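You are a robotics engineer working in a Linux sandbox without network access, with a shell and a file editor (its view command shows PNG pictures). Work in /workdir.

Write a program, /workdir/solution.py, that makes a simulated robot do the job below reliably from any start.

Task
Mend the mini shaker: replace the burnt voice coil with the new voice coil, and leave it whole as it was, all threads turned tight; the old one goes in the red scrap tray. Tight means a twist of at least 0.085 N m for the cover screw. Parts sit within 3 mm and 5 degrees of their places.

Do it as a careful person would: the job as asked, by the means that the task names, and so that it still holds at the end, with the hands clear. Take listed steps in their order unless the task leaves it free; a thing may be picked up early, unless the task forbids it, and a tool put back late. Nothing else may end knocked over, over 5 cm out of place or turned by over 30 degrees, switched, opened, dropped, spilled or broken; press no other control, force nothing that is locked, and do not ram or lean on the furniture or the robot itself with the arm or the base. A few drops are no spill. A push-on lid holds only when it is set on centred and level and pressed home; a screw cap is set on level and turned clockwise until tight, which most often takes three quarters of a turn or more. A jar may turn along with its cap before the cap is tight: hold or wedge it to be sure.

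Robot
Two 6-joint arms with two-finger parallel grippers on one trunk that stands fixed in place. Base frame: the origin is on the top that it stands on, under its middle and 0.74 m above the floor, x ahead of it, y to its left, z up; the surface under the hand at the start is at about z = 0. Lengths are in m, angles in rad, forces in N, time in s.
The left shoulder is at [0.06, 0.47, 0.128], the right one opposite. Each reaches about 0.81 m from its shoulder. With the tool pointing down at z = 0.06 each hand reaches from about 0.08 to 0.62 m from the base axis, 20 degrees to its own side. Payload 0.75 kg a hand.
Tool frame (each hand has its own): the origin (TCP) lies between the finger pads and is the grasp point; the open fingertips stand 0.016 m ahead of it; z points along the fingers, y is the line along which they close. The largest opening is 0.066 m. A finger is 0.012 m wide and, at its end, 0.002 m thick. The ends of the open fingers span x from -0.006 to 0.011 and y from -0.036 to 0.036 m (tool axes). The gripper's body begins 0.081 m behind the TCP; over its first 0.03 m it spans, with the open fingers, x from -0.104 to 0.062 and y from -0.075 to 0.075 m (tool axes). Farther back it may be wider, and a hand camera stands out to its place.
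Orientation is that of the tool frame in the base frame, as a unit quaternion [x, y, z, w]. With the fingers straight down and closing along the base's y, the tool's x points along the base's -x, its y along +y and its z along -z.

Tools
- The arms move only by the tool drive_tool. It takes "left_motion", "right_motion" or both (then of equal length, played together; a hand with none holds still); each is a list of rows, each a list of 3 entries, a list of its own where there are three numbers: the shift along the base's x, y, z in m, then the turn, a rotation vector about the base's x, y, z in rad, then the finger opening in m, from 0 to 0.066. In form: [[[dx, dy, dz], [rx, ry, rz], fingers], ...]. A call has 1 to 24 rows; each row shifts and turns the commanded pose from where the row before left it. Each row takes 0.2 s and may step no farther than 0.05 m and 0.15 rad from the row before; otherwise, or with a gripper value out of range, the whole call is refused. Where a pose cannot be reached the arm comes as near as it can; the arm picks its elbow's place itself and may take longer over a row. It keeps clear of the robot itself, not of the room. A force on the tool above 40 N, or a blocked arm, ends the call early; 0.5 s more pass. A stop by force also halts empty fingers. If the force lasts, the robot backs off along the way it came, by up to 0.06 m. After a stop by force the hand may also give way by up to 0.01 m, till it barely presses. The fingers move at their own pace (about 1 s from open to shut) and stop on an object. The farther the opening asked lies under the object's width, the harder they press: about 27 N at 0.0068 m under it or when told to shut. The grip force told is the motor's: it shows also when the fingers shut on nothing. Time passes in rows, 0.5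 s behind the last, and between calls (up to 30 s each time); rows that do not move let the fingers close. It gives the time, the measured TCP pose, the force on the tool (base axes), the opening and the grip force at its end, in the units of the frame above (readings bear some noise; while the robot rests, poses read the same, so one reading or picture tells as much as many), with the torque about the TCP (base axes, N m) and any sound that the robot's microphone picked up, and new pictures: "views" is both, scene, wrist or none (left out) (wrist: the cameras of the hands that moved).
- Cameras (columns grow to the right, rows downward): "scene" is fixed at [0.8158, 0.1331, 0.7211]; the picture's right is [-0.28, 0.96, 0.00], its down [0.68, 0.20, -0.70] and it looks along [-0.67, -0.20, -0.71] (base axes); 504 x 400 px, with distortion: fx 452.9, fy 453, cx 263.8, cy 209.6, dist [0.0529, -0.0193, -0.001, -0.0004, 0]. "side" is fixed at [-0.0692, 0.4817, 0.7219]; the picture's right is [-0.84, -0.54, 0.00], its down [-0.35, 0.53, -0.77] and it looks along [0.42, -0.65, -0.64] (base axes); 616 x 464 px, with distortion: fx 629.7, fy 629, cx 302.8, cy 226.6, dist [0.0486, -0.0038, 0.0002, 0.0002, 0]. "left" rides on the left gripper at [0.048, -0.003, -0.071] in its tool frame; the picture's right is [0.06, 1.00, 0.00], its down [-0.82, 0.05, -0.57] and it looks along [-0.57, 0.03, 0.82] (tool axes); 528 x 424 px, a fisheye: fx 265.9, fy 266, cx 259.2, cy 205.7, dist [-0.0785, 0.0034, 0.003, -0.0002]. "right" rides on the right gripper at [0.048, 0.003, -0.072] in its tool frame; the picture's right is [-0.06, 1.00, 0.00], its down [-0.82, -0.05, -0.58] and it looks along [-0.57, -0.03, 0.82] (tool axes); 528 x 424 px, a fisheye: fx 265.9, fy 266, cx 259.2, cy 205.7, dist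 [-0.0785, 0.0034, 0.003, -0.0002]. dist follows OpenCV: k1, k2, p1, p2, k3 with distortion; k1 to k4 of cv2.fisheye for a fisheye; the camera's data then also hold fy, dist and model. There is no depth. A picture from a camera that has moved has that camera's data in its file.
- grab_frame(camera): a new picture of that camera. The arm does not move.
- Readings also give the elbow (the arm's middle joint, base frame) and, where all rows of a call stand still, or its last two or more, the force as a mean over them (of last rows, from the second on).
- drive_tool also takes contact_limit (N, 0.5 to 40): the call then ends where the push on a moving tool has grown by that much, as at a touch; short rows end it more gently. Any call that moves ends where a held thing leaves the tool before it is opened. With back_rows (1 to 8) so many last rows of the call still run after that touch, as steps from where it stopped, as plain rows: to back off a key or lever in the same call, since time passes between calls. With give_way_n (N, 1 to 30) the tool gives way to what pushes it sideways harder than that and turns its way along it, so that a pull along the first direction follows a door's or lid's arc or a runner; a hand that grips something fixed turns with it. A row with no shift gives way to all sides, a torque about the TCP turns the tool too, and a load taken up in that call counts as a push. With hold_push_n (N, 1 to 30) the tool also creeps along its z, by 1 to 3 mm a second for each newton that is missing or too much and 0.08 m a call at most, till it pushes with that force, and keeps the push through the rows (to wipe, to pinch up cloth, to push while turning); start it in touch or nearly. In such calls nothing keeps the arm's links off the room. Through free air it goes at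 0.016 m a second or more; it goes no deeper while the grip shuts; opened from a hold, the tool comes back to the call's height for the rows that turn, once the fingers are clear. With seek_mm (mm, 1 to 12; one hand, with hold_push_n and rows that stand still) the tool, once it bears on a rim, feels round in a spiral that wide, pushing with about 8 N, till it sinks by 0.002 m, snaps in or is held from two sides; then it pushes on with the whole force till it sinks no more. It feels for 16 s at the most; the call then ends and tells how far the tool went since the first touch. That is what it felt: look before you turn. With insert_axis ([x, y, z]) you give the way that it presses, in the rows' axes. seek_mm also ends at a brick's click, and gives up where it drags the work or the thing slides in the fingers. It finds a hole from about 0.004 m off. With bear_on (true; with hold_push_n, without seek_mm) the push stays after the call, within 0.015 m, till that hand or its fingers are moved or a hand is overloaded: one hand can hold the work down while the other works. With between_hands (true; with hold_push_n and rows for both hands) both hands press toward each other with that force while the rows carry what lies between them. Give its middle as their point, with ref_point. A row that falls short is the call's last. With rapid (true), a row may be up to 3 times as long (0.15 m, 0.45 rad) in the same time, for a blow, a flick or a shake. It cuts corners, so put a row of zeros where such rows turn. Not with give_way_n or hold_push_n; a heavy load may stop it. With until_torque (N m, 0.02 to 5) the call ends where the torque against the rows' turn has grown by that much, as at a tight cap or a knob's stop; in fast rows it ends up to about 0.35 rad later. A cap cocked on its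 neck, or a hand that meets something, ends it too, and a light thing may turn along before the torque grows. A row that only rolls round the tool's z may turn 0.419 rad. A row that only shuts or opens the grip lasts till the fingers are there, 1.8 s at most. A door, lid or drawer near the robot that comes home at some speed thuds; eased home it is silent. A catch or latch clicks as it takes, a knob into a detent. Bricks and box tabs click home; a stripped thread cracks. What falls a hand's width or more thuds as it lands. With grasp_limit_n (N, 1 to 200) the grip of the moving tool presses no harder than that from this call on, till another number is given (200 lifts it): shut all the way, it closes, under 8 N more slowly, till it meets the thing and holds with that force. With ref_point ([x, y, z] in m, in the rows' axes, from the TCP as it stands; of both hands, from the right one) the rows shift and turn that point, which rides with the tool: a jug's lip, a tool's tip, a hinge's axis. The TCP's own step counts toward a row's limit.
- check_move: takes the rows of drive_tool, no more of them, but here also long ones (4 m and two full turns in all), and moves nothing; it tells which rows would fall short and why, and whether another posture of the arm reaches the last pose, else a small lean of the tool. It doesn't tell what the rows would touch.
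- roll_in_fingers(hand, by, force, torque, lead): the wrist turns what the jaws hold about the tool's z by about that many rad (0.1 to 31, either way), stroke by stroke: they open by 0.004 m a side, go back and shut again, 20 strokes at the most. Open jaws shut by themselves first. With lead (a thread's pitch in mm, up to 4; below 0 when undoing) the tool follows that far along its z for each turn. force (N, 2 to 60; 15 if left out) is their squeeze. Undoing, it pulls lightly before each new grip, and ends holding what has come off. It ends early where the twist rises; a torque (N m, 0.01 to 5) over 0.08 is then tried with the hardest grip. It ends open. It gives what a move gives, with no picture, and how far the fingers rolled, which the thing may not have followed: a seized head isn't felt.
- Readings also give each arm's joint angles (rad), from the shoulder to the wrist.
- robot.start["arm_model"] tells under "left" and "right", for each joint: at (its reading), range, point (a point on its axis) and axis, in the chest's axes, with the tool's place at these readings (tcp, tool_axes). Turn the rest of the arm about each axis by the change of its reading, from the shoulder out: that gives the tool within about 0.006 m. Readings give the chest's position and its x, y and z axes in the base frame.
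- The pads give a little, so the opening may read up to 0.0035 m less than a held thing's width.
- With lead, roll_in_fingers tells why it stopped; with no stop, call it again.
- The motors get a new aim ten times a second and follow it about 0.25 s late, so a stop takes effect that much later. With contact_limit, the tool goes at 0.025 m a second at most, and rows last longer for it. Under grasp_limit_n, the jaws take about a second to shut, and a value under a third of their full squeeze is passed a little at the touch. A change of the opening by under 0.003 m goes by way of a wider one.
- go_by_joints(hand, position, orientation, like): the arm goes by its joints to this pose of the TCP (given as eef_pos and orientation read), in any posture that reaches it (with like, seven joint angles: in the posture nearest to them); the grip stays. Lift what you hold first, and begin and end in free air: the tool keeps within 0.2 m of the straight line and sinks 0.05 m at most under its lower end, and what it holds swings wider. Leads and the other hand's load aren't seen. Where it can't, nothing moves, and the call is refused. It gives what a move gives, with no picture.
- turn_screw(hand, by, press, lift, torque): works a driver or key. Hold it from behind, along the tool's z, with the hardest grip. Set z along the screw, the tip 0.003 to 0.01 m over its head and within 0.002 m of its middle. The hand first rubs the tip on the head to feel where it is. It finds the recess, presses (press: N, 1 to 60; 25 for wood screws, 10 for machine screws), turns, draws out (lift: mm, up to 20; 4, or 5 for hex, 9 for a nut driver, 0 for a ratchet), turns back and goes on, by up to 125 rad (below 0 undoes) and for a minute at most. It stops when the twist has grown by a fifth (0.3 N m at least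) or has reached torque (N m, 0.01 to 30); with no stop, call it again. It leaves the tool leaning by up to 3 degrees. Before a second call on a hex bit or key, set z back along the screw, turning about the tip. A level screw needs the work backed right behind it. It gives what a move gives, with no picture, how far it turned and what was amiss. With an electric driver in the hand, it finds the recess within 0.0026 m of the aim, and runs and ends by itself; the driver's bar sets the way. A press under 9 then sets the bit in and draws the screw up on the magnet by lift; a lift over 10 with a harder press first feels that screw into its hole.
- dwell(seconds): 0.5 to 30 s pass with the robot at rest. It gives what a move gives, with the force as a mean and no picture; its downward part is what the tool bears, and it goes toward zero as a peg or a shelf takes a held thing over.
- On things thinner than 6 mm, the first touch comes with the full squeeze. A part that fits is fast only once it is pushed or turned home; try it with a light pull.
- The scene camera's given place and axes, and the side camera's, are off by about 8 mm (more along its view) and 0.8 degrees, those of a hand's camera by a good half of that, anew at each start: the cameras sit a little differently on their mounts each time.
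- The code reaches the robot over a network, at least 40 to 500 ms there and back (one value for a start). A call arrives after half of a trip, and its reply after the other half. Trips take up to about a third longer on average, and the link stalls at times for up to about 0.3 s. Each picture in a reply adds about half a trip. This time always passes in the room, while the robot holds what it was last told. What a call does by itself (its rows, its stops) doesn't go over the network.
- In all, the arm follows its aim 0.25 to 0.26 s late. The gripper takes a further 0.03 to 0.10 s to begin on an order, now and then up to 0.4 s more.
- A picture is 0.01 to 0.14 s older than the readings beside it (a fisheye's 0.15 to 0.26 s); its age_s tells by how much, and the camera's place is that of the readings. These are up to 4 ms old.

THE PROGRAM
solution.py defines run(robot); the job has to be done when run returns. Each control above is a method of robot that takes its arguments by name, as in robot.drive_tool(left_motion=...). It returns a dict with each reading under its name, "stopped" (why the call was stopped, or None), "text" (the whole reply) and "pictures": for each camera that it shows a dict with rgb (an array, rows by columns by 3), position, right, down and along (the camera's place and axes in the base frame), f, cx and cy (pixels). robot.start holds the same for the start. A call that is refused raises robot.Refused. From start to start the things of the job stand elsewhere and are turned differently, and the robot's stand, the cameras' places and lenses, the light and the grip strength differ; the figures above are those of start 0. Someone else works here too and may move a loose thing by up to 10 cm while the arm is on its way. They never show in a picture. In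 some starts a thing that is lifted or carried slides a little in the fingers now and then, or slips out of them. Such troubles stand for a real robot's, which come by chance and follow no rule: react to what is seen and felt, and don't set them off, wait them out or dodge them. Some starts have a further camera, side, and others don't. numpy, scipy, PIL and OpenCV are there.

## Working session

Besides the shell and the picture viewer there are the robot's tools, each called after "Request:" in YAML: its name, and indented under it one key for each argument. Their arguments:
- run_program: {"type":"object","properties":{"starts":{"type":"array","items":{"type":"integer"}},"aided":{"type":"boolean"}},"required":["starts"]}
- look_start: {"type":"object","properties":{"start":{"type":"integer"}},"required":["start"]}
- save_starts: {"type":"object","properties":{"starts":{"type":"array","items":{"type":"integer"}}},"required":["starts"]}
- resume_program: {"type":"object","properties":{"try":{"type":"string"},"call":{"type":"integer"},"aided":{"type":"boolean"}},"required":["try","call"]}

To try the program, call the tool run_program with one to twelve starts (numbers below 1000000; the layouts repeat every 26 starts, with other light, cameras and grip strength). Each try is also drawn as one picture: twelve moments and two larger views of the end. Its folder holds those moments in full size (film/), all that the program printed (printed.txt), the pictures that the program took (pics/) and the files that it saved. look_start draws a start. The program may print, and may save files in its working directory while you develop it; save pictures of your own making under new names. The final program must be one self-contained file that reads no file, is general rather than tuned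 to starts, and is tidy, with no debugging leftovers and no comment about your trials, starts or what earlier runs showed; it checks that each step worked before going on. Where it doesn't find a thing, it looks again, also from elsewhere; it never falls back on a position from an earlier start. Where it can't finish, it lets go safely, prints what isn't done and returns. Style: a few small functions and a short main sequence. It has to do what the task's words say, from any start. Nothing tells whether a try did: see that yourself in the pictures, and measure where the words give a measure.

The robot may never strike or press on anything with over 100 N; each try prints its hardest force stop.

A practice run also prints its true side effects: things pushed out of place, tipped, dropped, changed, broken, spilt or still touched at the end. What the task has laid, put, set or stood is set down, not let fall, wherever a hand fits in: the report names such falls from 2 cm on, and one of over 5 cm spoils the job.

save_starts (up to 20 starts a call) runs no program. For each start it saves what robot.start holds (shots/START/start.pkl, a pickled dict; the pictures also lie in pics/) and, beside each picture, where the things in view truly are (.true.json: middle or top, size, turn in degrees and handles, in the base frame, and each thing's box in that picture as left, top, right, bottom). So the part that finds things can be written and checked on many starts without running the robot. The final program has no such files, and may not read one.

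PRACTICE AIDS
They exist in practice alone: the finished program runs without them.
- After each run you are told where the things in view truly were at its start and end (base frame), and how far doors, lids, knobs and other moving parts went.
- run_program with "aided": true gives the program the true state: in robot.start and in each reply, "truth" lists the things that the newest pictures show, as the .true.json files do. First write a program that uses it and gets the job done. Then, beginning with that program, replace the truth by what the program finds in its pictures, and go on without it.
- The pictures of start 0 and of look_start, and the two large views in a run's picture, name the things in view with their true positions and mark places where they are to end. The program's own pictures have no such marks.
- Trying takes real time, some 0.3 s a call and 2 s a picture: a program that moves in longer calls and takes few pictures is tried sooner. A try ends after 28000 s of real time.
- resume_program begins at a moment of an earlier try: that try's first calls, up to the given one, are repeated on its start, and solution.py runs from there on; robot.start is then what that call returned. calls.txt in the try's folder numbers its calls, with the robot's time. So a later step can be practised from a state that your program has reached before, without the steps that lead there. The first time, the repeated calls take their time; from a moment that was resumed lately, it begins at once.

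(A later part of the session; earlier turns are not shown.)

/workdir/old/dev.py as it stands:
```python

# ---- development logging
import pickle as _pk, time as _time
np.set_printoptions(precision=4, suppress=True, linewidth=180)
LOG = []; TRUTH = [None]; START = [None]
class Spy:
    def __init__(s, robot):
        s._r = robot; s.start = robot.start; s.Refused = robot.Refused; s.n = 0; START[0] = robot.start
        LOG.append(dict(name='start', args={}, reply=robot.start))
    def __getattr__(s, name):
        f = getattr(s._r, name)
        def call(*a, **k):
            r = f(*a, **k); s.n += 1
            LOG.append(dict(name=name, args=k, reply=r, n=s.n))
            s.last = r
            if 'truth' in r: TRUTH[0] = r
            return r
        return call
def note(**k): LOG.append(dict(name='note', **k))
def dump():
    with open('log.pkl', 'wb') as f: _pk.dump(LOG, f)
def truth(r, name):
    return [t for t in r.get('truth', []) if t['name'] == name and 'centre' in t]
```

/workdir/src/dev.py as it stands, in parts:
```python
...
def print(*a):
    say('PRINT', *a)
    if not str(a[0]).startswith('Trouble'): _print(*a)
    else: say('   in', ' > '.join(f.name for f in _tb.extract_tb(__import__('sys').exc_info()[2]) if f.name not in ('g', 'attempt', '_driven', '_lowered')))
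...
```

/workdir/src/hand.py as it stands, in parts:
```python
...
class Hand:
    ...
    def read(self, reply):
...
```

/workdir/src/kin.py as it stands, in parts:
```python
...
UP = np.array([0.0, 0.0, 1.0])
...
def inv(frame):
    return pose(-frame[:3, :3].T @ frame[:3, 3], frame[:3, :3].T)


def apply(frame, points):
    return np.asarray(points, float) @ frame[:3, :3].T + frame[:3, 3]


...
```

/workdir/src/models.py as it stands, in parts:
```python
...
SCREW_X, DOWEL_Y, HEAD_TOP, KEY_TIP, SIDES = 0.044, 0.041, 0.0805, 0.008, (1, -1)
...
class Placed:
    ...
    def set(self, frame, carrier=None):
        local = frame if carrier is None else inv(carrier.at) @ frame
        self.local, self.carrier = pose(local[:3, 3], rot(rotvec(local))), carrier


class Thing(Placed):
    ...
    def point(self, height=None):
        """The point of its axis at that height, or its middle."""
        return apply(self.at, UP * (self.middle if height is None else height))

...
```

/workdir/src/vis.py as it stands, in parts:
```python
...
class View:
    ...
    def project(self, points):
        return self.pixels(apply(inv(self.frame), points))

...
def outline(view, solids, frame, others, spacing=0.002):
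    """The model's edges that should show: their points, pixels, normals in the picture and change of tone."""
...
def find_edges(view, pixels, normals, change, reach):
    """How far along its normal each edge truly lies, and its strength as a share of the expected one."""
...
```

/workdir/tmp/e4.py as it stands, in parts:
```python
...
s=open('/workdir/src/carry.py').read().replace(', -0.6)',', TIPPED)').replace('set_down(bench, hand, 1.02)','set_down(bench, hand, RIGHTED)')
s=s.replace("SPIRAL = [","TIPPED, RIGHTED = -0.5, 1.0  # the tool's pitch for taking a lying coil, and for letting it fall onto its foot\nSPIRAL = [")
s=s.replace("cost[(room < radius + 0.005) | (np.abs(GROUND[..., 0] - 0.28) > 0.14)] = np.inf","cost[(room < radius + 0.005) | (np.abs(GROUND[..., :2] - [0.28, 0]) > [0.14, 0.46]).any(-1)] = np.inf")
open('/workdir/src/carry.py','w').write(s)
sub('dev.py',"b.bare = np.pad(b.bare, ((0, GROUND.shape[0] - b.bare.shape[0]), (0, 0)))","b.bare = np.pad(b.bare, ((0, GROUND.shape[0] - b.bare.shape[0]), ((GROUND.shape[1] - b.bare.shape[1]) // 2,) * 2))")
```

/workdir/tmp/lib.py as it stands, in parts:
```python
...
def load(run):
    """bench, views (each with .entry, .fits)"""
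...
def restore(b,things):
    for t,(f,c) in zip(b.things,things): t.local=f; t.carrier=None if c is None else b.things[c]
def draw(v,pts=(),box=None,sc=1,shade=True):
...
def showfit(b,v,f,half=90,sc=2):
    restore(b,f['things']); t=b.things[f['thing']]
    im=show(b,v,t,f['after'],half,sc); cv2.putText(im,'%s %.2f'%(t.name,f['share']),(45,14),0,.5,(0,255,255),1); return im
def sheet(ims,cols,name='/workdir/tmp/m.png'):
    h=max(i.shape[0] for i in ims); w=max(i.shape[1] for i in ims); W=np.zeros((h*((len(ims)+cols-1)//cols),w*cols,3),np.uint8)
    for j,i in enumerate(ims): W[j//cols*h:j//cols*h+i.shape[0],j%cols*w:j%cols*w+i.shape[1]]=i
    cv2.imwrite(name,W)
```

```bash
cd /workdir && cat src/carry.py src/dev.py
```

```text
# ---------------------------------------------------------------- carrying

LIFT, HOVER = 0.052, 0.035  # straight up by these, any part is clear of its seat, and the fingers of any part
FACET = np.pi / 4  # the fingers sit firmest on the cover's boss and the ring's hub at multiples of this from their axes
SWINGS = FACET * np.array([0, 1, -1, 2, -2, 3, -3, 4])
TIPPED, RIGHTED = -0.5, 1.0  # the tool's pitch for taking a lying coil, and for letting it fall onto its foot
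SPIRAL = [np.zeros(3)] * 2 + [rot(UP * 2.4 * k) @ [0.0005 * np.sqrt(k), 0, 0] for k in range(2, 10)]


def gripping(thing, frame, yaw, pitch):
    """The tool's pose in which the fingers have the thing, standing at frame."""
    return hanging(apply(frame, UP * thing.pinch), yaw, pitch) @ pose(-PAD)


def workable(bench, hand, thing, tool, stretch=STRETCH):
    """Whether the hand can come down to that pose, with its fingers open for the thing."""
    return hand.reaches(raised(tool, LIFT)) and hand.reaches(tool, stretch=stretch) and bench.clear(tool, thing.opening, thing)


def plan(bench, thing, goal, keep_yaw):
    """The hand, its yaw and pitch for taking the thing to goal, and by how much it turns on the way; or None."""
    fits = lambda frame, yaw: workable(bench, hand, thing, gripping(thing, frame, yaw, pitch), stretch)
    for stretch, pitch in [(FIRM, pitch) for pitch in np.arange(5) / 10] + [(STRETCH, pitch) for pitch in np.arange(8) / 10]:
        for hand in sorted(bench.hands, key=lambda hand: max(hand.distance(goal[:3, 3]), hand.distance(thing.point()))):
            begin, end = hand.heading(thing.point()), hand.heading(goal[:3, 3])
            turns = [yaw_of(goal) - yaw_of(thing.at)] if keep_yaw else end - begin + SWINGS
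            square = wrap(yaw_of(thing.at) - begin, FACET) if thing.period else 0.0
            for yaw in begin + square + SWINGS:
                for turn in turns if fits(thing.at, yaw) else ():
                    if fits(goal, yaw + turn):
                        return hand, yaw, pitch, turn
    return None


def check_hold(bench, hand):
    """Looks at how the held thing sits in the fingers. Gives that picture."""
    thing, view = bench.held(hand), hand.look()
    for wider, sunk in ((1, 0), (3, 0), (2, 0.007), (2, 0.014)):
        if hand.width > thing.width - 0.004 and bench.track(view, thing, wider * SLID, hand.at[:3, :3], sunk):
            return view
    raise Trouble(f"the {thing.name} has slipped in the fingers")


def check_aim(bench, hand, base, spread):
    """Looks at the held thing, and at the base that it is bound for."""
    view = check_hold(bench, hand)
    if base and not bench.track(view, base, spread):
        raise Trouble(f"the {base.name} has been moved")


def pick(bench, hand, thing, tool):
    """Takes the thing and lifts it clear; tool gives the hand's pose for wherever the thing is."""
    bench.go(hand, raised(tool(), HOVER), thing.opening)
    if not bench.track(hand.look(), thing.carrier or thing):
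        raise Trouble(f"the {thing.name} has been moved")
    hand.move(raised(tool(), 0.004), 0.01)
    hand.settle(tool(), 0.001, 0.0012)
    if not -0.003 < hand.open_to(0.0) - thing.width < 0.005:
        raise Trouble(f"the fingers missed the {thing.name}")
    thing.set(thing.at, hand)
    thing.local[1, 3] -= apply(thing.local, UP * thing.pinch)[1]
    taken = hand.at
    hand.move(raised(taken, 0.02), 0.004, free=False, wiggle=False)
    hand.move(raised(taken, LIFT), 0.01)
    check_hold(bench, hand)


def hover(bench, hand, base, aim):
    """Brings the held thing over the base, following that if it has been moved. aim gives the hand's pose."""
    for _ in range(3):
        bench.go(hand, aim())
        view = check_hold(bench, hand)
        if base is None or bench.track(view, base):
            return
        if not (base.colour and bench.spot(view, base)):
            bench.find(base)
    raise Trouble(f"the {base.name} doesn't show under the hand")


def sink(bench, thing, place):
    """Lowers the held thing onto its place. Where it is held up, it is lifted and tried a little aside."""
    hand, base, snug = thing.carrier, place.carrier, place.carrier in (bench.shaker, bench.holder)
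    aim = lambda height, aside=np.zeros(3): pose(aside + UP * height) @ place.at @ inv(thing.local)
    hover(bench, hand, base, lambda: aim(LIFT))
    gate = thing.gate if snug else 0.001
    for aside in SPIRAL:
        hand.move(aim(gate + 0.006, aside), 0.01)
        check_aim(bench, hand, base, CLOSE)
        hand.settle(hand.arched(aim(gate, aside), 0.003), 0.0004 if snug else 0.002, 0.0015)
        hand.lower(aim(0, aside))
        hand.relax()
        check_aim(bench, hand, base, CLOSE)
        gate = min(gate, left := gap(thing.at, place.at)[2])
        if left < (0.0025 if snug else 0.008):
            return
    raise Trouble(f"the {thing.name} won't go into its place")


def release(bench, hand):
    """Lets go of what is held and draws the hand back."""
    thing = bench.held(hand)
    thing.set(thing.at)
    hand.relax(thing.opening)
    hand.move(raised(hand.at, HOVER), 0.01)


def put(bench, thing, place):
    hand = thing.carrier
    sink(bench, thing, place)
    release(bench, hand)
    view = hand.look()
    if not (bench.track(view, thing) and sits(bench, view, thing, place)):
        raise Trouble(f"the {thing.name} doesn't sit right")


def sits(bench, view, thing, place):
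    """Whether the thing, just seen in that picture, is in its place; in the shaker it rides on that from now on."""
    base = place.carrier
    miss = lambda: apply(inv(place.at), thing.point()) - UP * thing.middle
    if np.linalg.norm(miss()) > 0.08 or (base and not bench.track(view, base)):
        return False
    if base is not bench.shaker:
        return bool(np.all(np.abs(miss()) < ([0.045, 0.04, 0.03] if base is bench.tray else 0.008)))
    if np.linalg.norm(miss()) > 0.0025 or thing.tilt > 0.06 or (thing.period and abs(gap(thing.at, place.at)[5]) > 0.06):
        return False
    thing.local, thing.carrier = place.local, base
    return True


def free_spots(bench, thing, radius, hands):
    """Points of bare mat, with that much room around them and within reach of all these hands; the nearest first."""
    away = lambda point: np.linalg.norm(GROUND[..., :2] - point[:2], axis=-1)
    room = ndimage.distance_transform_edt(bench.bare) * 0.005
    for other in bench.around(thing):
        room = np.minimum(room, away(other.point()) - other.radius - 0.02)
    cost = away(thing.point()) + 4 * np.maximum(radius + 0.035 - room, 0)
    for hand in hands:
        cost += 3 * np.maximum(np.abs(away(hand.chain.shoulder) - 0.39) - 0.13, 0)
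    cost[(room < radius + 0.005) | (np.abs(GROUND[..., :2] - [0.28, 0]) > [0.14, 0.46]).any(-1)] = np.inf
    while np.isfinite(cost).any():
        point = GROUND.reshape(-1, 3)[cost.argmin()]
        cost[away(point) < 0.04] = np.inf
        yield point


def set_down(bench, hand, pitch, suits=lambda frame: True):
    """Sets what is held on bare mat by feel, with the tool at that pitch, where its pose there suits."""
    thing = bench.held(hand)
    for spot in free_spots(bench, thing, max(thing.radius, 0.045), [hand]):
        for swing in SWINGS:
            tool = hanging(spot, hand.heading(spot) + swing, pitch)
            tool = pose(spot - apply(tool @ thing.local, UP * thing.middle)) @ tool
            tool = raised(tool, -apply(tool @ thing.local, thing.skin)[:, 2].min())
            if workable(bench, hand, thing, tool) and hand.reaches(raised(tool, 2 * LIFT)) and suits(tool @ thing.local):
                bench.go(hand, raised(tool, 2 * LIFT))
                hand.move(raised(tool, 0.012), 0.015)
                hand.lower(tool)
                return release(bench, hand)
    raise Trouble(f"there is no room for the {thing.name}")


def stand_up(bench, coil):
    """Stands a lying coil on its foot by a swing of the wrist, or else lays it where there is room for that."""
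    hand = bench.nearest(coil)[0]
    tool = lambda frame, pitch, flip=0.0, lift=0.0015: raised(
        gripping(coil, frame, np.arctan2(frame[1, 2], frame[0, 2]) + flip, pitch), lift)
    if workable(bench, hand, coil, tool(coil.at, TIPPED)):
        pick(bench, hand, coil, lambda: tool(coil.at, TIPPED))
        set_down(bench, hand, RIGHTED)
        return coil.set(upright(coil.point(coil.foot) * [1, 1, 0] - UP * coil.foot))
    roomy = lambda frame: all(workable(bench, hand, coil, pose(0.015 * aside) @ tool(frame, TIPPED))
                              for aside in rot(np.outer(SWINGS, UP))[:, 0])
    for grasp in product((0, 0.2, -0.2, 0.4, -0.4), (0, np.pi), (0.0015, 0.0045)):
        if workable(bench, hand, coil, tool(coil.at, *grasp)):
            pick(bench, hand, coil, lambda: tool(coil.at, *grasp))
            return set_down(bench, hand, grasp[0], roomy)
    raise Trouble(f"the {coil.name} lies out of the fingers' reach")


def transfer(bench, thing, place, keep_yaw=False):
    """Takes the thing to its place with one hand. Gives False if neither hand can."""
    way, planned = plan(bench, thing, place.at, keep_yaw), thing.at
    if way is None:
        return False
    hand, yaw, pitch, turn = way
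    place = Placed(place.local @ upright((0, 0, 0), yaw_of(thing.at) + turn - yaw_of(place.at)), place.carrier)
    for wanted in filter(None, (place.carrier, thing.carrier or thing)):
        bench.find(wanted, hand)
    if np.linalg.norm(gap(thing.at, planned)[:3]) > 0.015:
        raise Trouble(f"the {thing.name} has been moved")
    pick(bench, hand, thing, lambda: gripping(thing, thing.at, yaw, pitch))
    put(bench, thing, place)
    return True


def park(bench, thing, hands=None):
    """Sets the thing aside on the mat."""
    spots = free_spots(bench, thing, thing.radius, hands or bench.nearest(thing)[:1])
    if not any(transfer(bench, thing, Placed(pose(spot - UP * thing.foot))) for spot in spots):
        raise Trouble(f"there is no room for the {thing.name}")


def take_off(bench, thing):
    """Sees to it that the part is out of the shaker and on the mat."""
    if thing.carrier is None:
        bench.find(thing)
    if thing.point(thing.foot)[2] > 0.02:
        park(bench, thing)


def bring(bench, thing, base, height=0.0):
    """Puts the thing into its seat in the shaker, or into the tray; by way of the mat, if it has to change hands."""
    place = Placed(pose(UP * height), base)
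    if base.at is None:
        bench.find(base)
    for _ in range(4):
        if thing.carrier is None and sits(bench, bench.find(thing), thing, place):
            return
        if thing.tilt > 1 and not thing.period:
            stand_up(bench, thing)
        elif transfer(bench, thing, place, bool(thing.period)):
            return
        else:
            park(bench, thing, bench.hands)
    raise Trouble(f"the {thing.name} can't be brought to the {base.name}")


def recover(bench):
    """After a mishap, takes the busy hand up into free air, and has it set down any part that it still holds."""
    hand = bench.busy
    thing = bench.held(hand)
    if thing and hand.width < thing.width - 0.004:
        thing.set(thing.at)
    if not bench.held(hand):
        hand.relax(min(hand.width + 0.01, WIDE) if hand.width > 0.003 else None)
    hand.move(hand.leaning(raised(hand.at, LIFT if hand.at[2, 3] < 0.18 else 0.0)), 0.01, free=False)
    hand.jump(hand.q + hand.sag)
    if bench.held(hand) not in (None, bench.key):
        set_down(bench, hand, np.arcsin(-hand.at[2, 0]))


# ---- development logging
import pickle as _pk, time as _time, traceback as _tb
np.set_printoptions(precision=2, suppress=True, linewidth=180)
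LOG = []; DEV = {}; _print = print
def say(*a):
    r = DEV.get('spy')
    with open('say.txt', 'a') as f: _print('[%d %.0f]' % (r.n, r.t) if r else '', *a, file=f)
def mm(g): return np.r_[g[:3]*1e3, np.degrees(g[3:])].round(1)
class Spy:
    def __init__(s, robot):
        s._r = robot; s.start = robot.start; s.Refused = robot.Refused; s.n = 0; s.t = 0; s.truth = robot.start.get('truth', []); DEV['spy'] = s
    def __getattr__(s, name):
        f = getattr(s._r, name)
        def call(*a, **k):
            s.n += 1; r = f(*a, **k); s.t = r.get('time', s.t)
            LOG.append(dict(name=name, args=k, n=s.n, reply={x: y for x, y in r.items() if x != 'pictures'}))
            if r.get('truth'): s.truth = r['truth']
            if r.get('stopped'): say('STOPPED', r['stopped'])
            snd = [l for l in r.get('text', '').split('\n') if 'sound' in l.lower() or 'heard' in l.lower()]
            if snd: say('SOUND', snd)
            return r
        return call
def truth(name): return [(np.round(np.array(t['centre'])*1e3).tolist(), t['yaw'], t['tilt']) for t in DEV['spy'].truth if t['name'] == name and 'centre' in t]
def _snap(b): return [(t.at if isinstance(t.carrier, Hand) else t.local, b.things.index(t.carrier) if isinstance(t.carrier, Thing) else None) for t in b.things]
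_look = Hand.look
def _looked(self, *a, **k):
    v = _look(self, *a, **k); v.n = DEV['spy'].n + DEV.get('base', 0)
    LOG.append(dict(name='look', n=v.n, side=self.side, at=self.at, mount=self.mount, width=self.width, things=_snap(DEV['bench']))); v.entry = LOG[-1]; return v
Hand.look = _looked
_drive = Hand.drive
def _driven(self, steps, grip=None, **k):
    import sys; f = sys._getframe(1); who = []
    while f and len(who) < 6: who.append(f.f_code.co_name); f = f.f_back
    try: return _drive(self, steps, grip, **k)
    finally:
        try: slack = self.slack
        except Exception: slack = np.zeros(6)
        LOG[-1].update(side=self.side, at=self.at, slack=slack, sag=self.sag.copy(), q=self.q.copy(), who=[w for w in who if w not in ('send', 'g', '_lowered')], things=_snap(DEV['bench']), N=DEV['spy'].n + DEV.get('base', 0))
Hand.drive = _driven
_fit = Bench.fit
def _fitted(self, view, thing, frame, spread, *a, **k):
    f, share = _fit(self, view, thing, frame, spread, *a, **k); m = pose(UP * thing.middle)
    LOG.append(dict(name='fit', n=view.n, thing=self.things.index(thing), axes=a, before=frame, after=f, share=share, spread=spread, view=view.frame, things=_snap(self)))
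    say('  fit', thing.name, '%.2f' % share, 'at', (apply(f, UP*thing.middle)*1e3).round(1), 'yaw %.0f tilt %.1f' % (np.degrees(yaw_of(f)), np.degrees(np.arccos(min(1, f[2,2])))), 'moved', mm(gap(f @ m, frame @ m)))
    return f, share
Bench.fit = _fitted
_init = Bench.__init__
def _inited(self, robot): DEV['bench'] = self; _init(self, robot)
Bench.__init__ = _inited
def keep(tag):
    b = DEV['bench']
    objs = b.hands + b.things
    enc = lambda v: ('ref', objs.index(v)) if any(v is o for o in objs) else v
    st = dict(objs=[{k: enc(v) for k, v in o.__dict__.items() if k not in ('robot', 'chain', 'solids', 'fallen', 'skin', 'colour', 'stances')} for o in objs],
              bench={k: enc(v) for k, v in b.__dict__.items() if k in ('busy', 'bare')}, start={k: v for k, v in DEV['start'].items() if k != 'truth'}, n=DEV['spy'].n + DEV.get('base', 0))
    _pk.dump(st, open(f'state_{tag}.pkl', 'wb')); say('KEPT', tag, st['n'])
def back(robot, path):
    st = _pk.load(open(path, 'rb')); robot.start = DEV['start'] = st['start']; b = Bench(robot); objs = b.hands + b.things; DEV['base'] = st['n']
    dec = lambda v: objs[v[1]] if isinstance(v, tuple) and len(v) == 2 and isinstance(v[0], str) and v[0] == 'ref' else v
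    for o, d in zip(objs, st['objs']): o.__dict__.update({k: dec(v) for k, v in d.items() if k not in ('foot', 'top', 'radius', 'pinch', 'middle', 'gate', 'opening') and not (k == 'width' and isinstance(o, Thing))})
    b.__dict__.update({k: dec(v) for k, v in st['bench'].items()})
    if b.bare is not None: b.bare = np.pad(b.bare, ((0, GROUND.shape[0] - b.bare.shape[0]), ((GROUND.shape[1] - b.bare.shape[1]) // 2,) * 2))
    return b
def dev(main):
    def run(robot):
        DEV['start'] = robot.start; t0 = _time.process_time()
        try: main(Spy(robot))
        except Exception: say(_tb.format_exc()); _print(_tb.format_exc()[-300:])
        finally:
            say('END cpu %.0f' % (_time.process_time() - t0)); _pk.dump(LOG, open('log.pkl', 'wb'))
    return run
def _wrap(name):
    f = globals().get(name)
    if f is None: return
    def g(*a, **k):
        r = f(*a, **k); say(name, *[x.name for x in a if isinstance(x, Thing)], '->', r if name != 'plan' or r is None else (r[0].side, np.round(r[1:], 2))); return r
    globals()[name] = g
for _n in ('plan', 'gauge', 'sits', 'pick', 'sink', 'tighten', 'recover', 'stand_up', 'set_down'): _wrap(_n)
_swing = swing_key
def swing_key(hand, aim, miss, aside):
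    T = []; m0 = miss()
    def m(): T.append((DEV['spy'].n, hand.twist, miss()[2])); return miss()
    r = _swing(hand, aim, m, aside); T = np.array(sorted({t[0]: t for t in T}.values()))
    say('SWING', np.round(r, 2), 'from', (m0 * 1e3).round(1), 'to', (miss() * 1e3).round(1), '\n    tw', ' '.join('%d' % round(100 * t) for t in T[:, 1]), '\n    z ', ' '.join('%.1f' % (1e3 * t) for t in T[:, 2])); return r
_lower = Hand.lower
def _lowered(self, target, *a, **k):
    m = mm(gap(self.at, target)); r = _lower(self, target, *a, **k); say('lowered from', m[:3], 'miss', mm(gap(self.at, target))); return r
Hand.lower = _lowered
_attempt = attempt
def print(*a):
    say('PRINT', *a)
    if not str(a[0]).startswith('Trouble'): _print(*a)
    else: say('   in', ' > '.join(f.name for f in _tb.extract_tb(__import__('sys').exc_info()[2]) if f.name not in ('g', 'attempt', '_driven', '_lowered')))
def attempt(robot, bench, step, *things):
    DEV['step'] = k = DEV.get('step', -1) + 1
    if k < DEV.get('skip', 0): return True
    say('STEP', k, step.__name__); r = _attempt(robot, bench, step, *things)
    if r and k < 15: keep(str(k + 1))
    return r
_run = run
def resume(run_dir, k):
    """goes on with step k from the state kept in that run"""
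    def main(robot):
        b = back(robot, f'/workdir/runs/{run_dir}/state_{k}.pkl'); DEV['skip'] = k
        real = globals()['Bench']
        class Same:
            wake, survey = real.wake, real.survey
            def __new__(cls, robot): globals()['Bench'] = real; return b
        globals()['Bench'] = Same; _run(robot)
    return dev(main)
run = dev(_run)
```

```bash
cd /workdir && grep -A2 SWING runs/041_start59/say.txt | cut -c1-150 | head -36; cat tmp/sh.py; sed -n 1,60p tmp/lib.py
```

```text
[701 1224] SWING [-0.8  0. ] from [-0.2  0.3  2.9] to [-0.5  0.1  0.3] 
    tw -2 -5 0 -1 2 2 -1 -5 -5 -3 -5 1 0 -1 -6 -7 -8 -2 -1 -8 -7 
    z  0.8 0.7 0.7 0.5 0.6 0.7 0.6 0.6 0.4 0.4 0.8 0.8 0.1 0.3 0.2 0.7 0.7 0.7 0.8 0.9 0.3
--
[739 1293] SWING [-0.8  0. ] from [0.  0.6 2.9] to [-0.3 -0.4 -3.9] 
    tw -4 2 -3 -5 -8 -7 -4 -1 -7 -4 -13 -7 -5 -5 -2 1 -4 -7 -1 -8 5 
    z  0.1 -0.0 -0.1 -0.2 -0.1 -0.1 -0.3 -0.0 0.0 -0.0 -0.2 -0.7 -0.7 -1.0 -1.3 -1.5 -1.3 -2.0 -3.6 -3.7 -3.9
--
[781 1368] SWING [-0.8  0. ] from [0.1 0.6 2.3] to [ 0.3 -0.4 -3.4] 
    tw 0 -4 -4 -7 -3 -1 -2 -2 -9 -11 -4 -4 1 -10 -1 -7 -11 -8 -13 -7 -7 
    z  0.3 0.3 0.4 0.5 0.2 0.4 0.3 0.2 0.2 0.2 0.1 0.2 0.3 0.1 -0.2 -0.7 -0.4 -1.0 -2.1 -3.4 -3.4
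--
[818 1436] SWING [-0.8  0. ] from [0.4 0.3 1.8] to [ 1.1 -0.1 -1.4] 
    tw 0 -2 -3 -6 -2 -5 0 -4 -2 -6 -2 -3 -8 -5 -10 -1 -10 -2 -5 -6 -3 
    z  0.5 0.3 0.2 0.3 0.5 0.3 0.3 0.4 0.3 0.2 0.2 0.5 -0.2 0.1 -0.8 -0.3 -0.7 -0.7 -1.1 -1.1 -1.4
--
[857 1506] SWING [-0.8  0. ] from [-0.8  0.2  3. ] to [-0.  -0.3 -3.4] 
    tw -4 -4 -5 -5 0 -2 -5 -4 0 -4 -4 -4 0 -8 -3 0 -3 -7 -2 -4 -2 
    z  -0.0 -0.0 -0.0 0.1 0.2 0.1 0.4 0.4 0.6 0.3 -0.3 -0.3 -0.3 -0.1 -0.4 -0.4 -0.4 -1.0 -1.3 -2.0 -3.4
--
[895 1575] SWING [-0.8  0. ] from [ 0.4 -0.3  1. ] to [ 0.1 -0.7 -2.5] 
    tw 0 0 -1 -2 4 -4 -2 -3 1 -7 -2 -4 1 2 -8 -5 -3 -5 -3 -4 -5 
    z  0.2 -0.1 -0.1 0.1 0.2 0.0 -0.1 -0.1 -0.1 0.2 0.0 0.1 -0.8 -0.7 -1.2 -1.2 -0.6 -1.5 -1.9 -2.1 -2.5
--
[937 1649] SWING [-0.8  0. ] from [-0.2  0.4  1.3] to [ 0.6 -0.3 -3.6] 
    tw 0 -3 -6 -4 -4 -4 -3 -11 -6 -8 1 -5 -6 -6 -3 -3 -8 -7 -3 0 10 
    z  -0.1 -0.0 0.2 0.2 0.3 -0.5 -0.2 -0.7 -0.2 -1.2 -1.1 -1.1 -1.0 -0.3 -0.3 -0.5 -0.6 -1.8 -2.2 -2.5 -3.6
--
[977 1721] SWING [-0.8  0. ] from [-0.8 -0.8  1.6] to [-0.6 -0.8 -3.7] 
    tw -6 -1 -2 -5 -3 -3 -2 -5 -6 -1 -5 -9 -7 -9 -6 -9 -10 -8 0 -8 -3 
    z  0.3 0.3 0.2 -0.1 0.0 -0.0 0.2 0.3 -0.4 -0.9 -0.3 -1.1 0.2 0.0 0.1 -0.4 -1.5 -3.4 -3.5 -3.6 -3.7
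--
[1015 1789] SWING [-0.8  0. ] from [0.6 0.2 1.9] to [ 0.1 -0.1 -3.8] 
    tw -6 -5 -1 -4 -4 -6 -5 -4 -1 -1 0 4 -1 -2 -5 2 0 -4 -6 -2 1 
    z  0.1 0.1 0.2 0.0 -0.3 -0.1 -0.2 -0.1 -0.0 0.1 0.1 -0.3 -0.5 -0.2 -0.3 -0.5 -1.5 -3.1 -3.7 -3.9 -3.8
--
exec(open('/workdir/tmp/lib.py').read())
# sh.py half scale run:n[:thing] ... : best fit of that thing (default: the last fitted) in that look
half=int(sys.argv[1]) or None; sc=float(sys.argv[2]); ims=[]; C={}
for a in sys.argv[3:]:
    run,n,*t=a.split(':'); 
    if run not in C: C[run]=load(run)
    b,V=C[run]; v=[v for v in V if v.n<=int(n)][-1]
    if not v.fits: ims.append(draw(v,sc=sc if half is None else 2*half*sc/528)); continue
    i=int(t[0]) if t else v.fits[-1]['thing']
    ims.append(showfit(b,v,max((f for f in v.fits if f['thing']==i),key=lambda f:f['share']),half,sc))
sheet(ims,min(4,len(ims)))
import pickle,sys,glob,json,os
from PIL import Image
for f in ('kin','vis','models','hand','bench'): exec(open(f'/workdir/src/{f}.py').read())
np.set_printoptions(precision=2, suppress=True, linewidth=200)
def mm(g): return np.r_[g[:3]*1e3, np.degrees(g[3:])].round(1)
class _R: start=pickle.load(open('/workdir/shots/0/start.pkl','rb'))
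def load(run):
    """bench, views (each with .entry, .fits)"""
    run=run if run.startswith('/') else '/workdir/runs/'+run
    L=pickle.load(open(run+'/log.pkl','rb')); b=Bench(_R); V=[]
    files=sorted((f for f in glob.glob(run+'/pics/*.json') if not os.path.basename(f).startswith('000') and 'true' not in f), key=lambda f:int(os.path.basename(f).split('_')[0]))
    looks=[e for e in L if e['name']=='look']; files=files[-len(looks):]
    for e,f in zip(looks,files):
        d=json.load(open(f)); d['rgb']=np.array(Image.open(f[:-4]+'png').convert('RGB')); v=View(d); v.entry=e; v.n=e['n']; v.file=f
        v.fits=[x for x in L if x['name']=='fit' and x['n']==e['n']]
        h=b.right if e['side']=='right' else b.left; h.mount=e['mount']; h.width=e['width']; h.mask(v)
        v.frame=v.fits[0]['view'] if v.fits else e['at']@e['mount']; V.append(v)
    return b,V
def restore(b,things):
    for t,(f,c) in zip(b.things,things): t.local=f; t.carrier=None if c is None else b.things[c]
def draw(v,pts=(),box=None,sc=1,shade=True):
    rgb=v.rgb.copy()
    if shade: rgb[v.hidden]=rgb[v.hidden]*.7+[0,0,.3]
    im=cv2.resize((rgb[:,:,::-1].clip(0,1)*255).astype(np.uint8),None,fx=sc,fy=sc,interpolation=cv2.INTER_CUBIC if sc>1 else cv2.INTER_AREA)
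    for p,c in pts:
        for q in p: cv2.circle(im,tuple(np.round((q+.5)*sc-.5).astype(int)),1 if sc>1.5 else 0,c,-1)
    if box is not None:
        im=cv2.copyMakeBorder(im,1500,1500,1500,1500,cv2.BORDER_CONSTANT); b=(np.array(box)*sc+1500).astype(int); im=im[b[1]:b[3],b[0]:b[2]].copy()
    cv2.putText(im,str(v.n),(3,14),0,.5,(0,255,255),1)
    return im
def show(b,v,t,frame,half=90,sc=2):
    t.set(frame,t.carrier); cam=inv(v.frame); w=[t]+[b.cover]*(b.cover.carrier is t); m=sum((p.fallen if frame[2,2]<.5 else p.solids for p in w),[]); others=[(o.solids,cam@o.at) for o in b.things if o.at is not None and o not in w]
    P,px,N,ch=outline(v,m,cam@frame,others); off,st=find_edges(v,px,N,ch,2); c=np.round(v.project(apply(frame,UP*t.middle))).clip(0,528)
    ok=(st>.25)&(abs(off)<.8)
    return draw(v,[(px[ok],(0,255,0)),(px[~ok],(0,0,255))],None if half is None else np.r_[c-half,c+half],sc)
def showfit(b,v,f,half=90,sc=2):
    restore(b,f['things']); t=b.things[f['thing']]
    im=show(b,v,t,f['after'],half,sc); cv2.putText(im,'%s %.2f'%(t.name,f['share']),(45,14),0,.5,(0,255,255),1); return im
def sheet(ims,cols,name='/workdir/tmp/m.png'):
    h=max(i.shape[0] for i in ims); w=max(i.shape[1] for i in ims); W=np.zeros((h*((len(ims)+cols-1)//cols),w*cols,3),np.uint8)
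    for j,i in enumerate(ims): W[j//cols*h:j//cols*h+i.shape[0],j%cols*w:j%cols*w+i.shape[1]]=i
    cv2.imwrite(name,W)
```

```bash
cd /workdir && cat > tmp/k1.py <<'E'
exec(open('/workdir/tmp/lib.py').read())
ims=[]
for a in sys.argv[1:]:
    run,n=a.split(':'); b,V=load(run); v=[v for v in V if v.n<=int(n)][-1]
    f=[f for f in v.fits if f['thing']==6][-1]
    im=showfit(b,v,f,None,2.5)
    ims.append(im[150:900,350:950])
    print(v.n,v.file)
sheet(ims,3)
E
python3 tmp/k1.py 041_start59:739 041_start52:700 041_start56:760
```

```text
715 /workdir/runs/041_start59/pics/775_right.json
692 /workdir/runs/041_start52/pics/752_right.json
760 /workdir/runs/041_start56/pics/821_right.json
```

View /workdir/tmp/m.png

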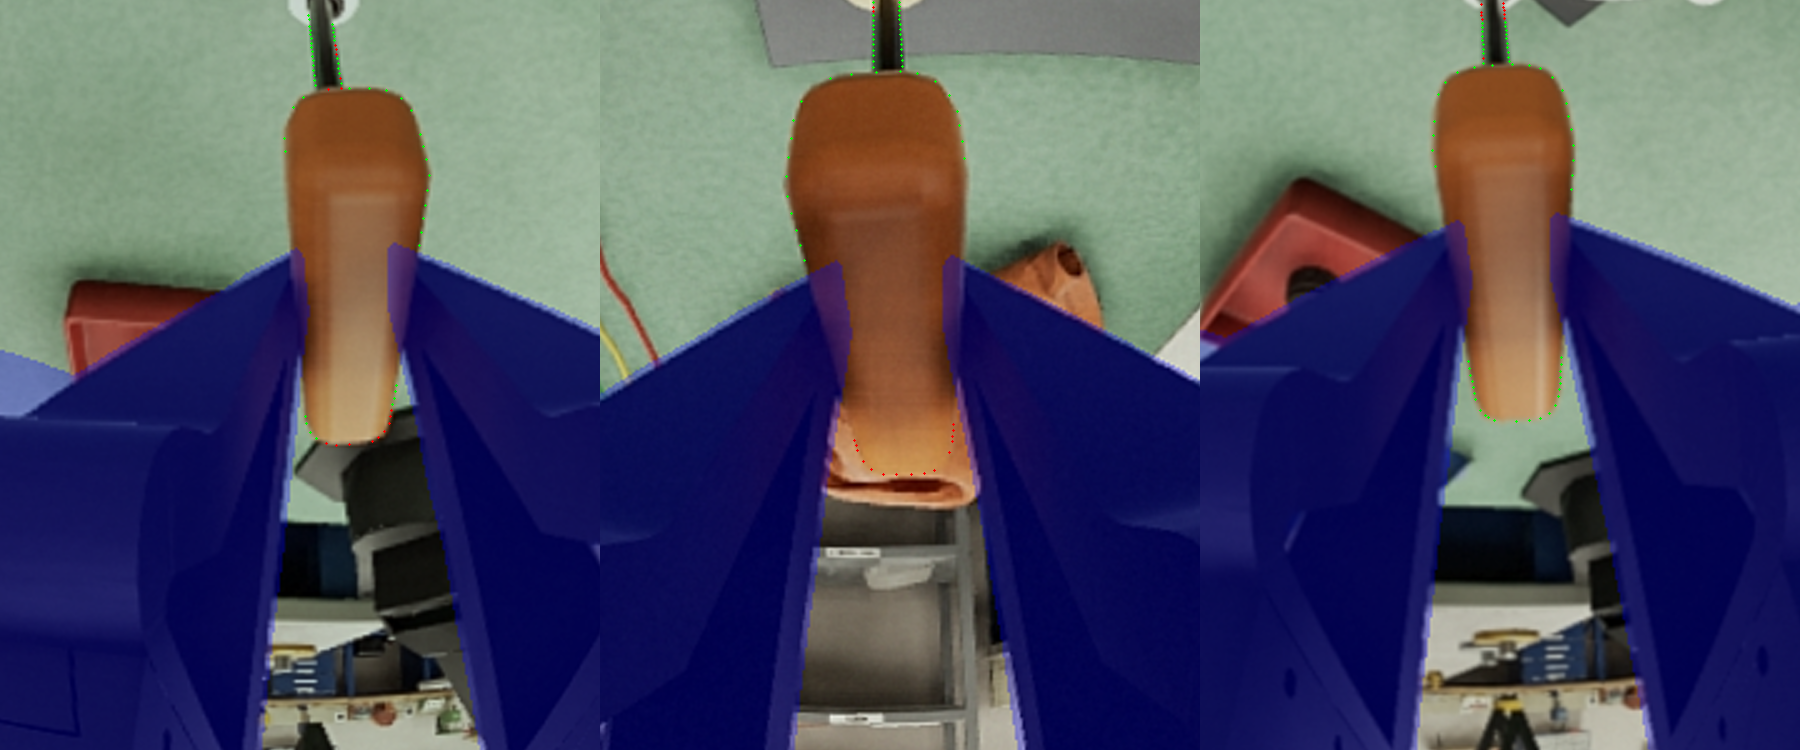

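```bash
cd /workdir && cat > tmp/k1.py <<'E'
exec(open('/workdir/tmp/lib.py').read())
ims=[]; C={}
for a in sys.argv[1:]:
    run,n=a.split(':')
    if run not in C: C[run]=load(run)
    b,V=C[run]; v=[v for v in V if v.n<=int(n) and any(f['thing']==6 for f in v.fits)][-1]
    f=[f for f in v.fits if f['thing']==6][-1]
    restore(b,f['things']); t=b.key; t.set(f['after'],None); cam=inv(v.frame)
    if v.fits[-1]['thing']==0: b.shaker.set(v.fits[-1]['after'])
    others=[(o.solids,cam@o.at) for o in b.things if o.at is not None and o is not t]
    P,px,N,ch=outline(v,t.solids,cam@t.at,others); off,st=find_edges(v,px,N,ch,2); ok=(st>.25)&(abs(off)<.8)
    ang=np.linspace(0,2*np.pi,20)[:,None]; ring=lambda fr,r,z: v.project(apply(fr,np.c_[r*np.cos(ang),r*np.sin(ang),z+0*ang]))
    c=np.round(v.project(t.point(KEY_TIP)))
    v.rgb=v.rgb.clip(0,1)**.55
    pts=[(px[ok],(0,255,0)),(px[~ok],(0,0,255)),(ring(t.at,.0027,KEY_TIP),(0,255,255))]+[(ring(s.at,.0048,HEAD_TOP),(255,255,0)) for s in b.screws]
    ims.append(draw(v,pts,np.r_[c-[22,22],c+[22,30]],9))
    print(v.n,(apply(inv(v.entry['at'])@t.at,UP*KEY_TIP)*1e3).round(1))
sheet(ims,4)
E
python3 tmp/k1.py 041_start59:701 041_start59:739 041_start59:781 041_start59:660 041_start52:640 041_start56:760 041_start62:700 041_start54:720
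```

```text
678 [41.7 -1.2 92.2]
715 [43.2 -1.2 91.9]
753 [42.4 -1.3 92.1]
654 [ 58.9  -1.4 126.6]
639 [44.4 -0.5 91.8]
760 [42.3 -0.8 92.1]
683 [44.2 -0.5 97.3]
715 [38.9 -0.4 94. ]
```

View /workdir/tmp/m.png

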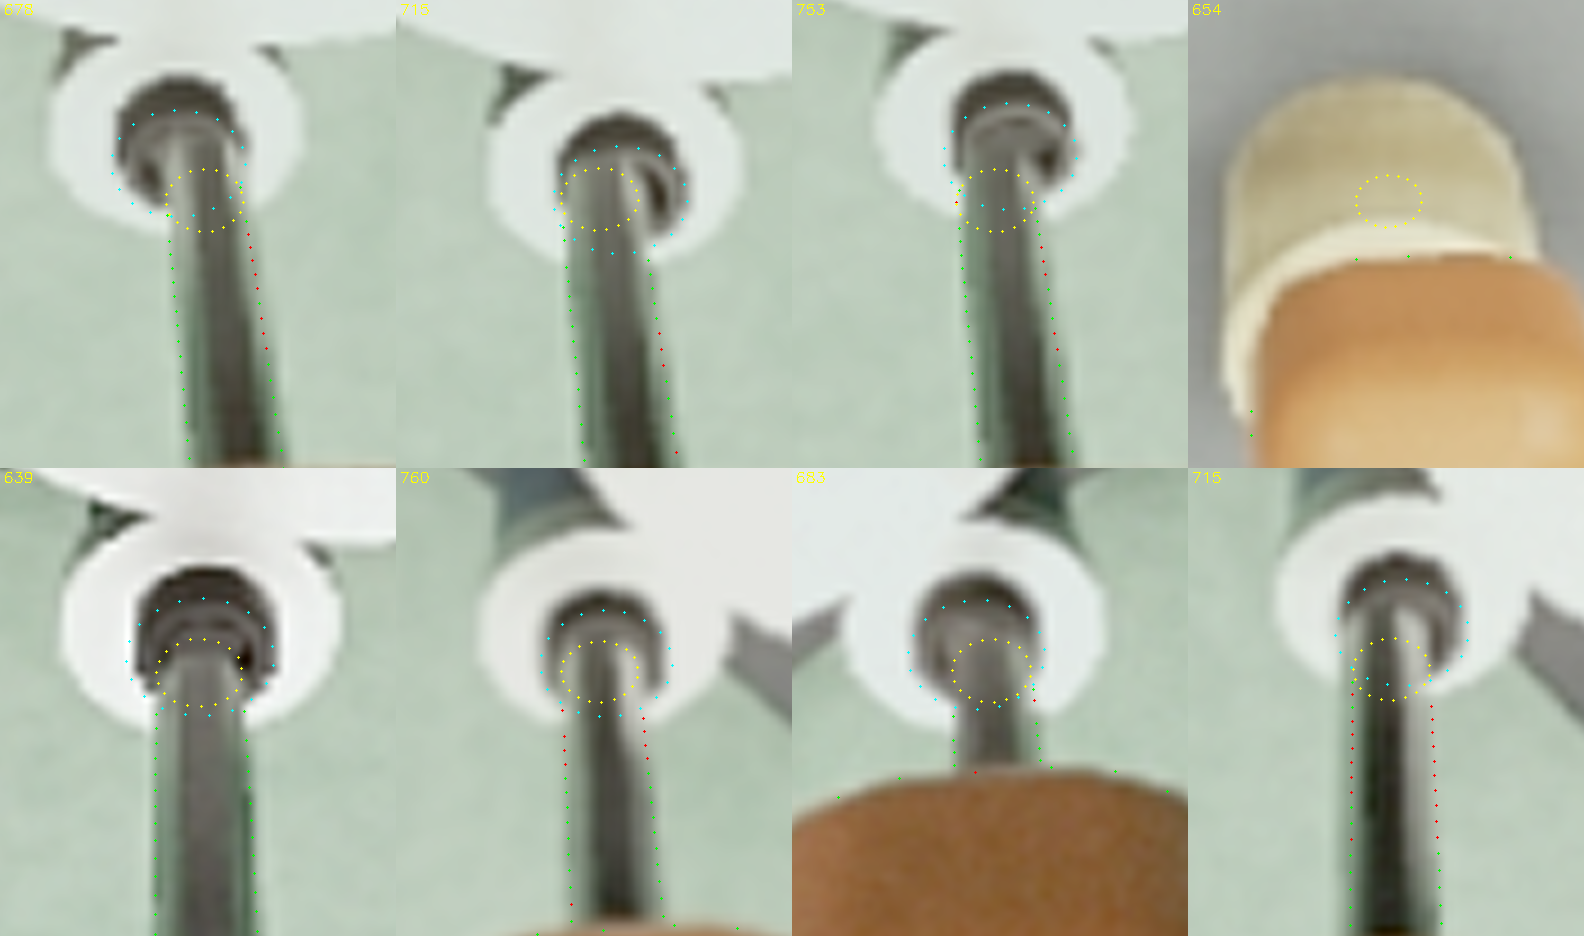

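```bash
cd /workdir && cat > tmp/k2.py <<'E'
exec(open('/workdir/tmp/lib.py').read())
ims=[]
for run in sys.argv[1:]:
    b,V=load(run); V=[v for v in V if abs(v.entry['width']-.015)<.003 and any(f['thing']==6 for f in v.fits) and v.n>500][:3]
    for v in V:
        f=[f for f in v.fits if f['thing']==6][-1]
        restore(b,f['things']); t=b.key; t.set(f['after'],None); cam=inv(v.frame)
        others=[(o.solids,cam@o.at) for o in b.things if o.at is not None and o is not t]
        P,px,N,ch=outline(v,t.solids,cam@t.at,others); off,st=find_edges(v,px,N,ch,2); ok=(st>.25)&(abs(off)<.8)
        ang=np.linspace(0,2*np.pi,12)[:,None]; ring=lambda fr,r,z: v.project(apply(fr,np.c_[r*np.cos(ang),r*np.sin(ang),z+0*ang]))
        c=np.round(v.project(t.point(KEY_TIP)))
        v.rgb=v.rgb.clip(0,1)**.7
        loc=inv(v.entry['at'])@t.at
        print(run,v.n,'tip',(apply(loc,UP*KEY_TIP)*1e3).round(1),'pinch',(apply(loc,UP*.1005)*1e3).round(1),'tilt %.1f'%np.degrees(t.tilt))
        if len(ims)%2==0 and v is V[0] or v is V[1]:
            ims.append(draw(v,[(px[ok],(0,255,0)),(px[~ok],(0,0,255)),(ring(t.at,.0027,KEY_TIP),(0,255,255))],np.r_[c-[16,16],c+[16,30]],8))
sheet(ims,6)
E
python3 tmp/k2.py 041_start59 041_start52 041_start56 041_start62 041_start54 041_start60 041_start61 041_start73
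```

```text
041_start59 662 tip [44.  -1.  92.1] pinch [ 3.6 -0.   8.9] tilt 0.6
041_start59 666 tip [44.  -1.2 91.8] pinch [3.6 0.1 8.6] tilt 0.7
041_start59 678 tip [41.7 -1.2 92.2] pinch [3.4 0.1 8.1] tilt 1.3
041_start52 623 tip [43.   0.2 92.1] pinch [3.  0.  8.8] tilt 0.6
041_start52 627 tip [43.7  0.2 92. ] pinch [3.1 0.1 8.9] tilt 0.7
041_start52 639 tip [44.4 -0.5 91.8] pinch [3.2 0.  9. ] tilt 0.7
041_start56 633 tip [42.  -1.2 92.1] pinch [ 2.3 -0.   8.5] tilt 0.8
041_start56 637 tip [42.3 -1.3 91.8] pinch [2.4 0.  8.4] tilt 0.2
041_start56 649 tip [41.7 -1.1 92.2] pinch [2.3 0.  8.6] tilt 0.3
041_start62 630 tip [44.3 -1.2 97.1] pinch [ 4.8 -0.1 13.5] tilt 0.8
041_start62 634 tip [45.3 -0.2 96.6] pinch [ 5.  -0.  13.3] tilt 0.9
041_start62 646 tip [44.7 -1.1 96.9] pinch [ 4.8 -0.1 13.5] tilt 0.5
041_start54 662 tip [41.1 -0.2 92.8] pinch [ 1.8 -0.   9.1] tilt 0.3
041_start54 666 tip [41.4 -0.3 92.8] pinch [ 1.8 -0.   9.2] tilt 0.2
041_start54 678 tip [39.7 -0.4 93.2] pinch [ 1.7 -0.   8.9] tilt 1.1
041_start60 657 tip [42.8  0.5 93.5] pinch [ 3.  -0.1 10. ] tilt 0.8
041_start60 661 tip [43.3  1.3 93.5] pinch [ 3.1  0.1 10.2] tilt 0.6
041_start60 673 tip [43.8 -0.2 92.8] pinch [ 3.2 -0.   9.7] tilt 1.0
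041_start61 671 tip [43.2 -0.3 91.9] pinch [ 2.8 -0.   8.7] tilt 0.2
041_start61 675 tip [42.9 -0.5 92.4] pinch [2.8 0.  9.1] tilt 0.8
041_start61 687 tip [42.9 -0.7 92. ] pinch [2.8 0.  8.6] tilt 0.3
041_start73 804 tip [42.2  1.3 91.9] pinch [ 2.7 -0.2  8.3] tilt 0.5
041_start73 808 tip [42.9  1.8 91.7] pinch [ 2.8 -0.1  8.3] tilt 1.9
041_start73 820 tip [43.   0.3 90.9] pinch [2.8 0.  7.6] tilt 1.2
```

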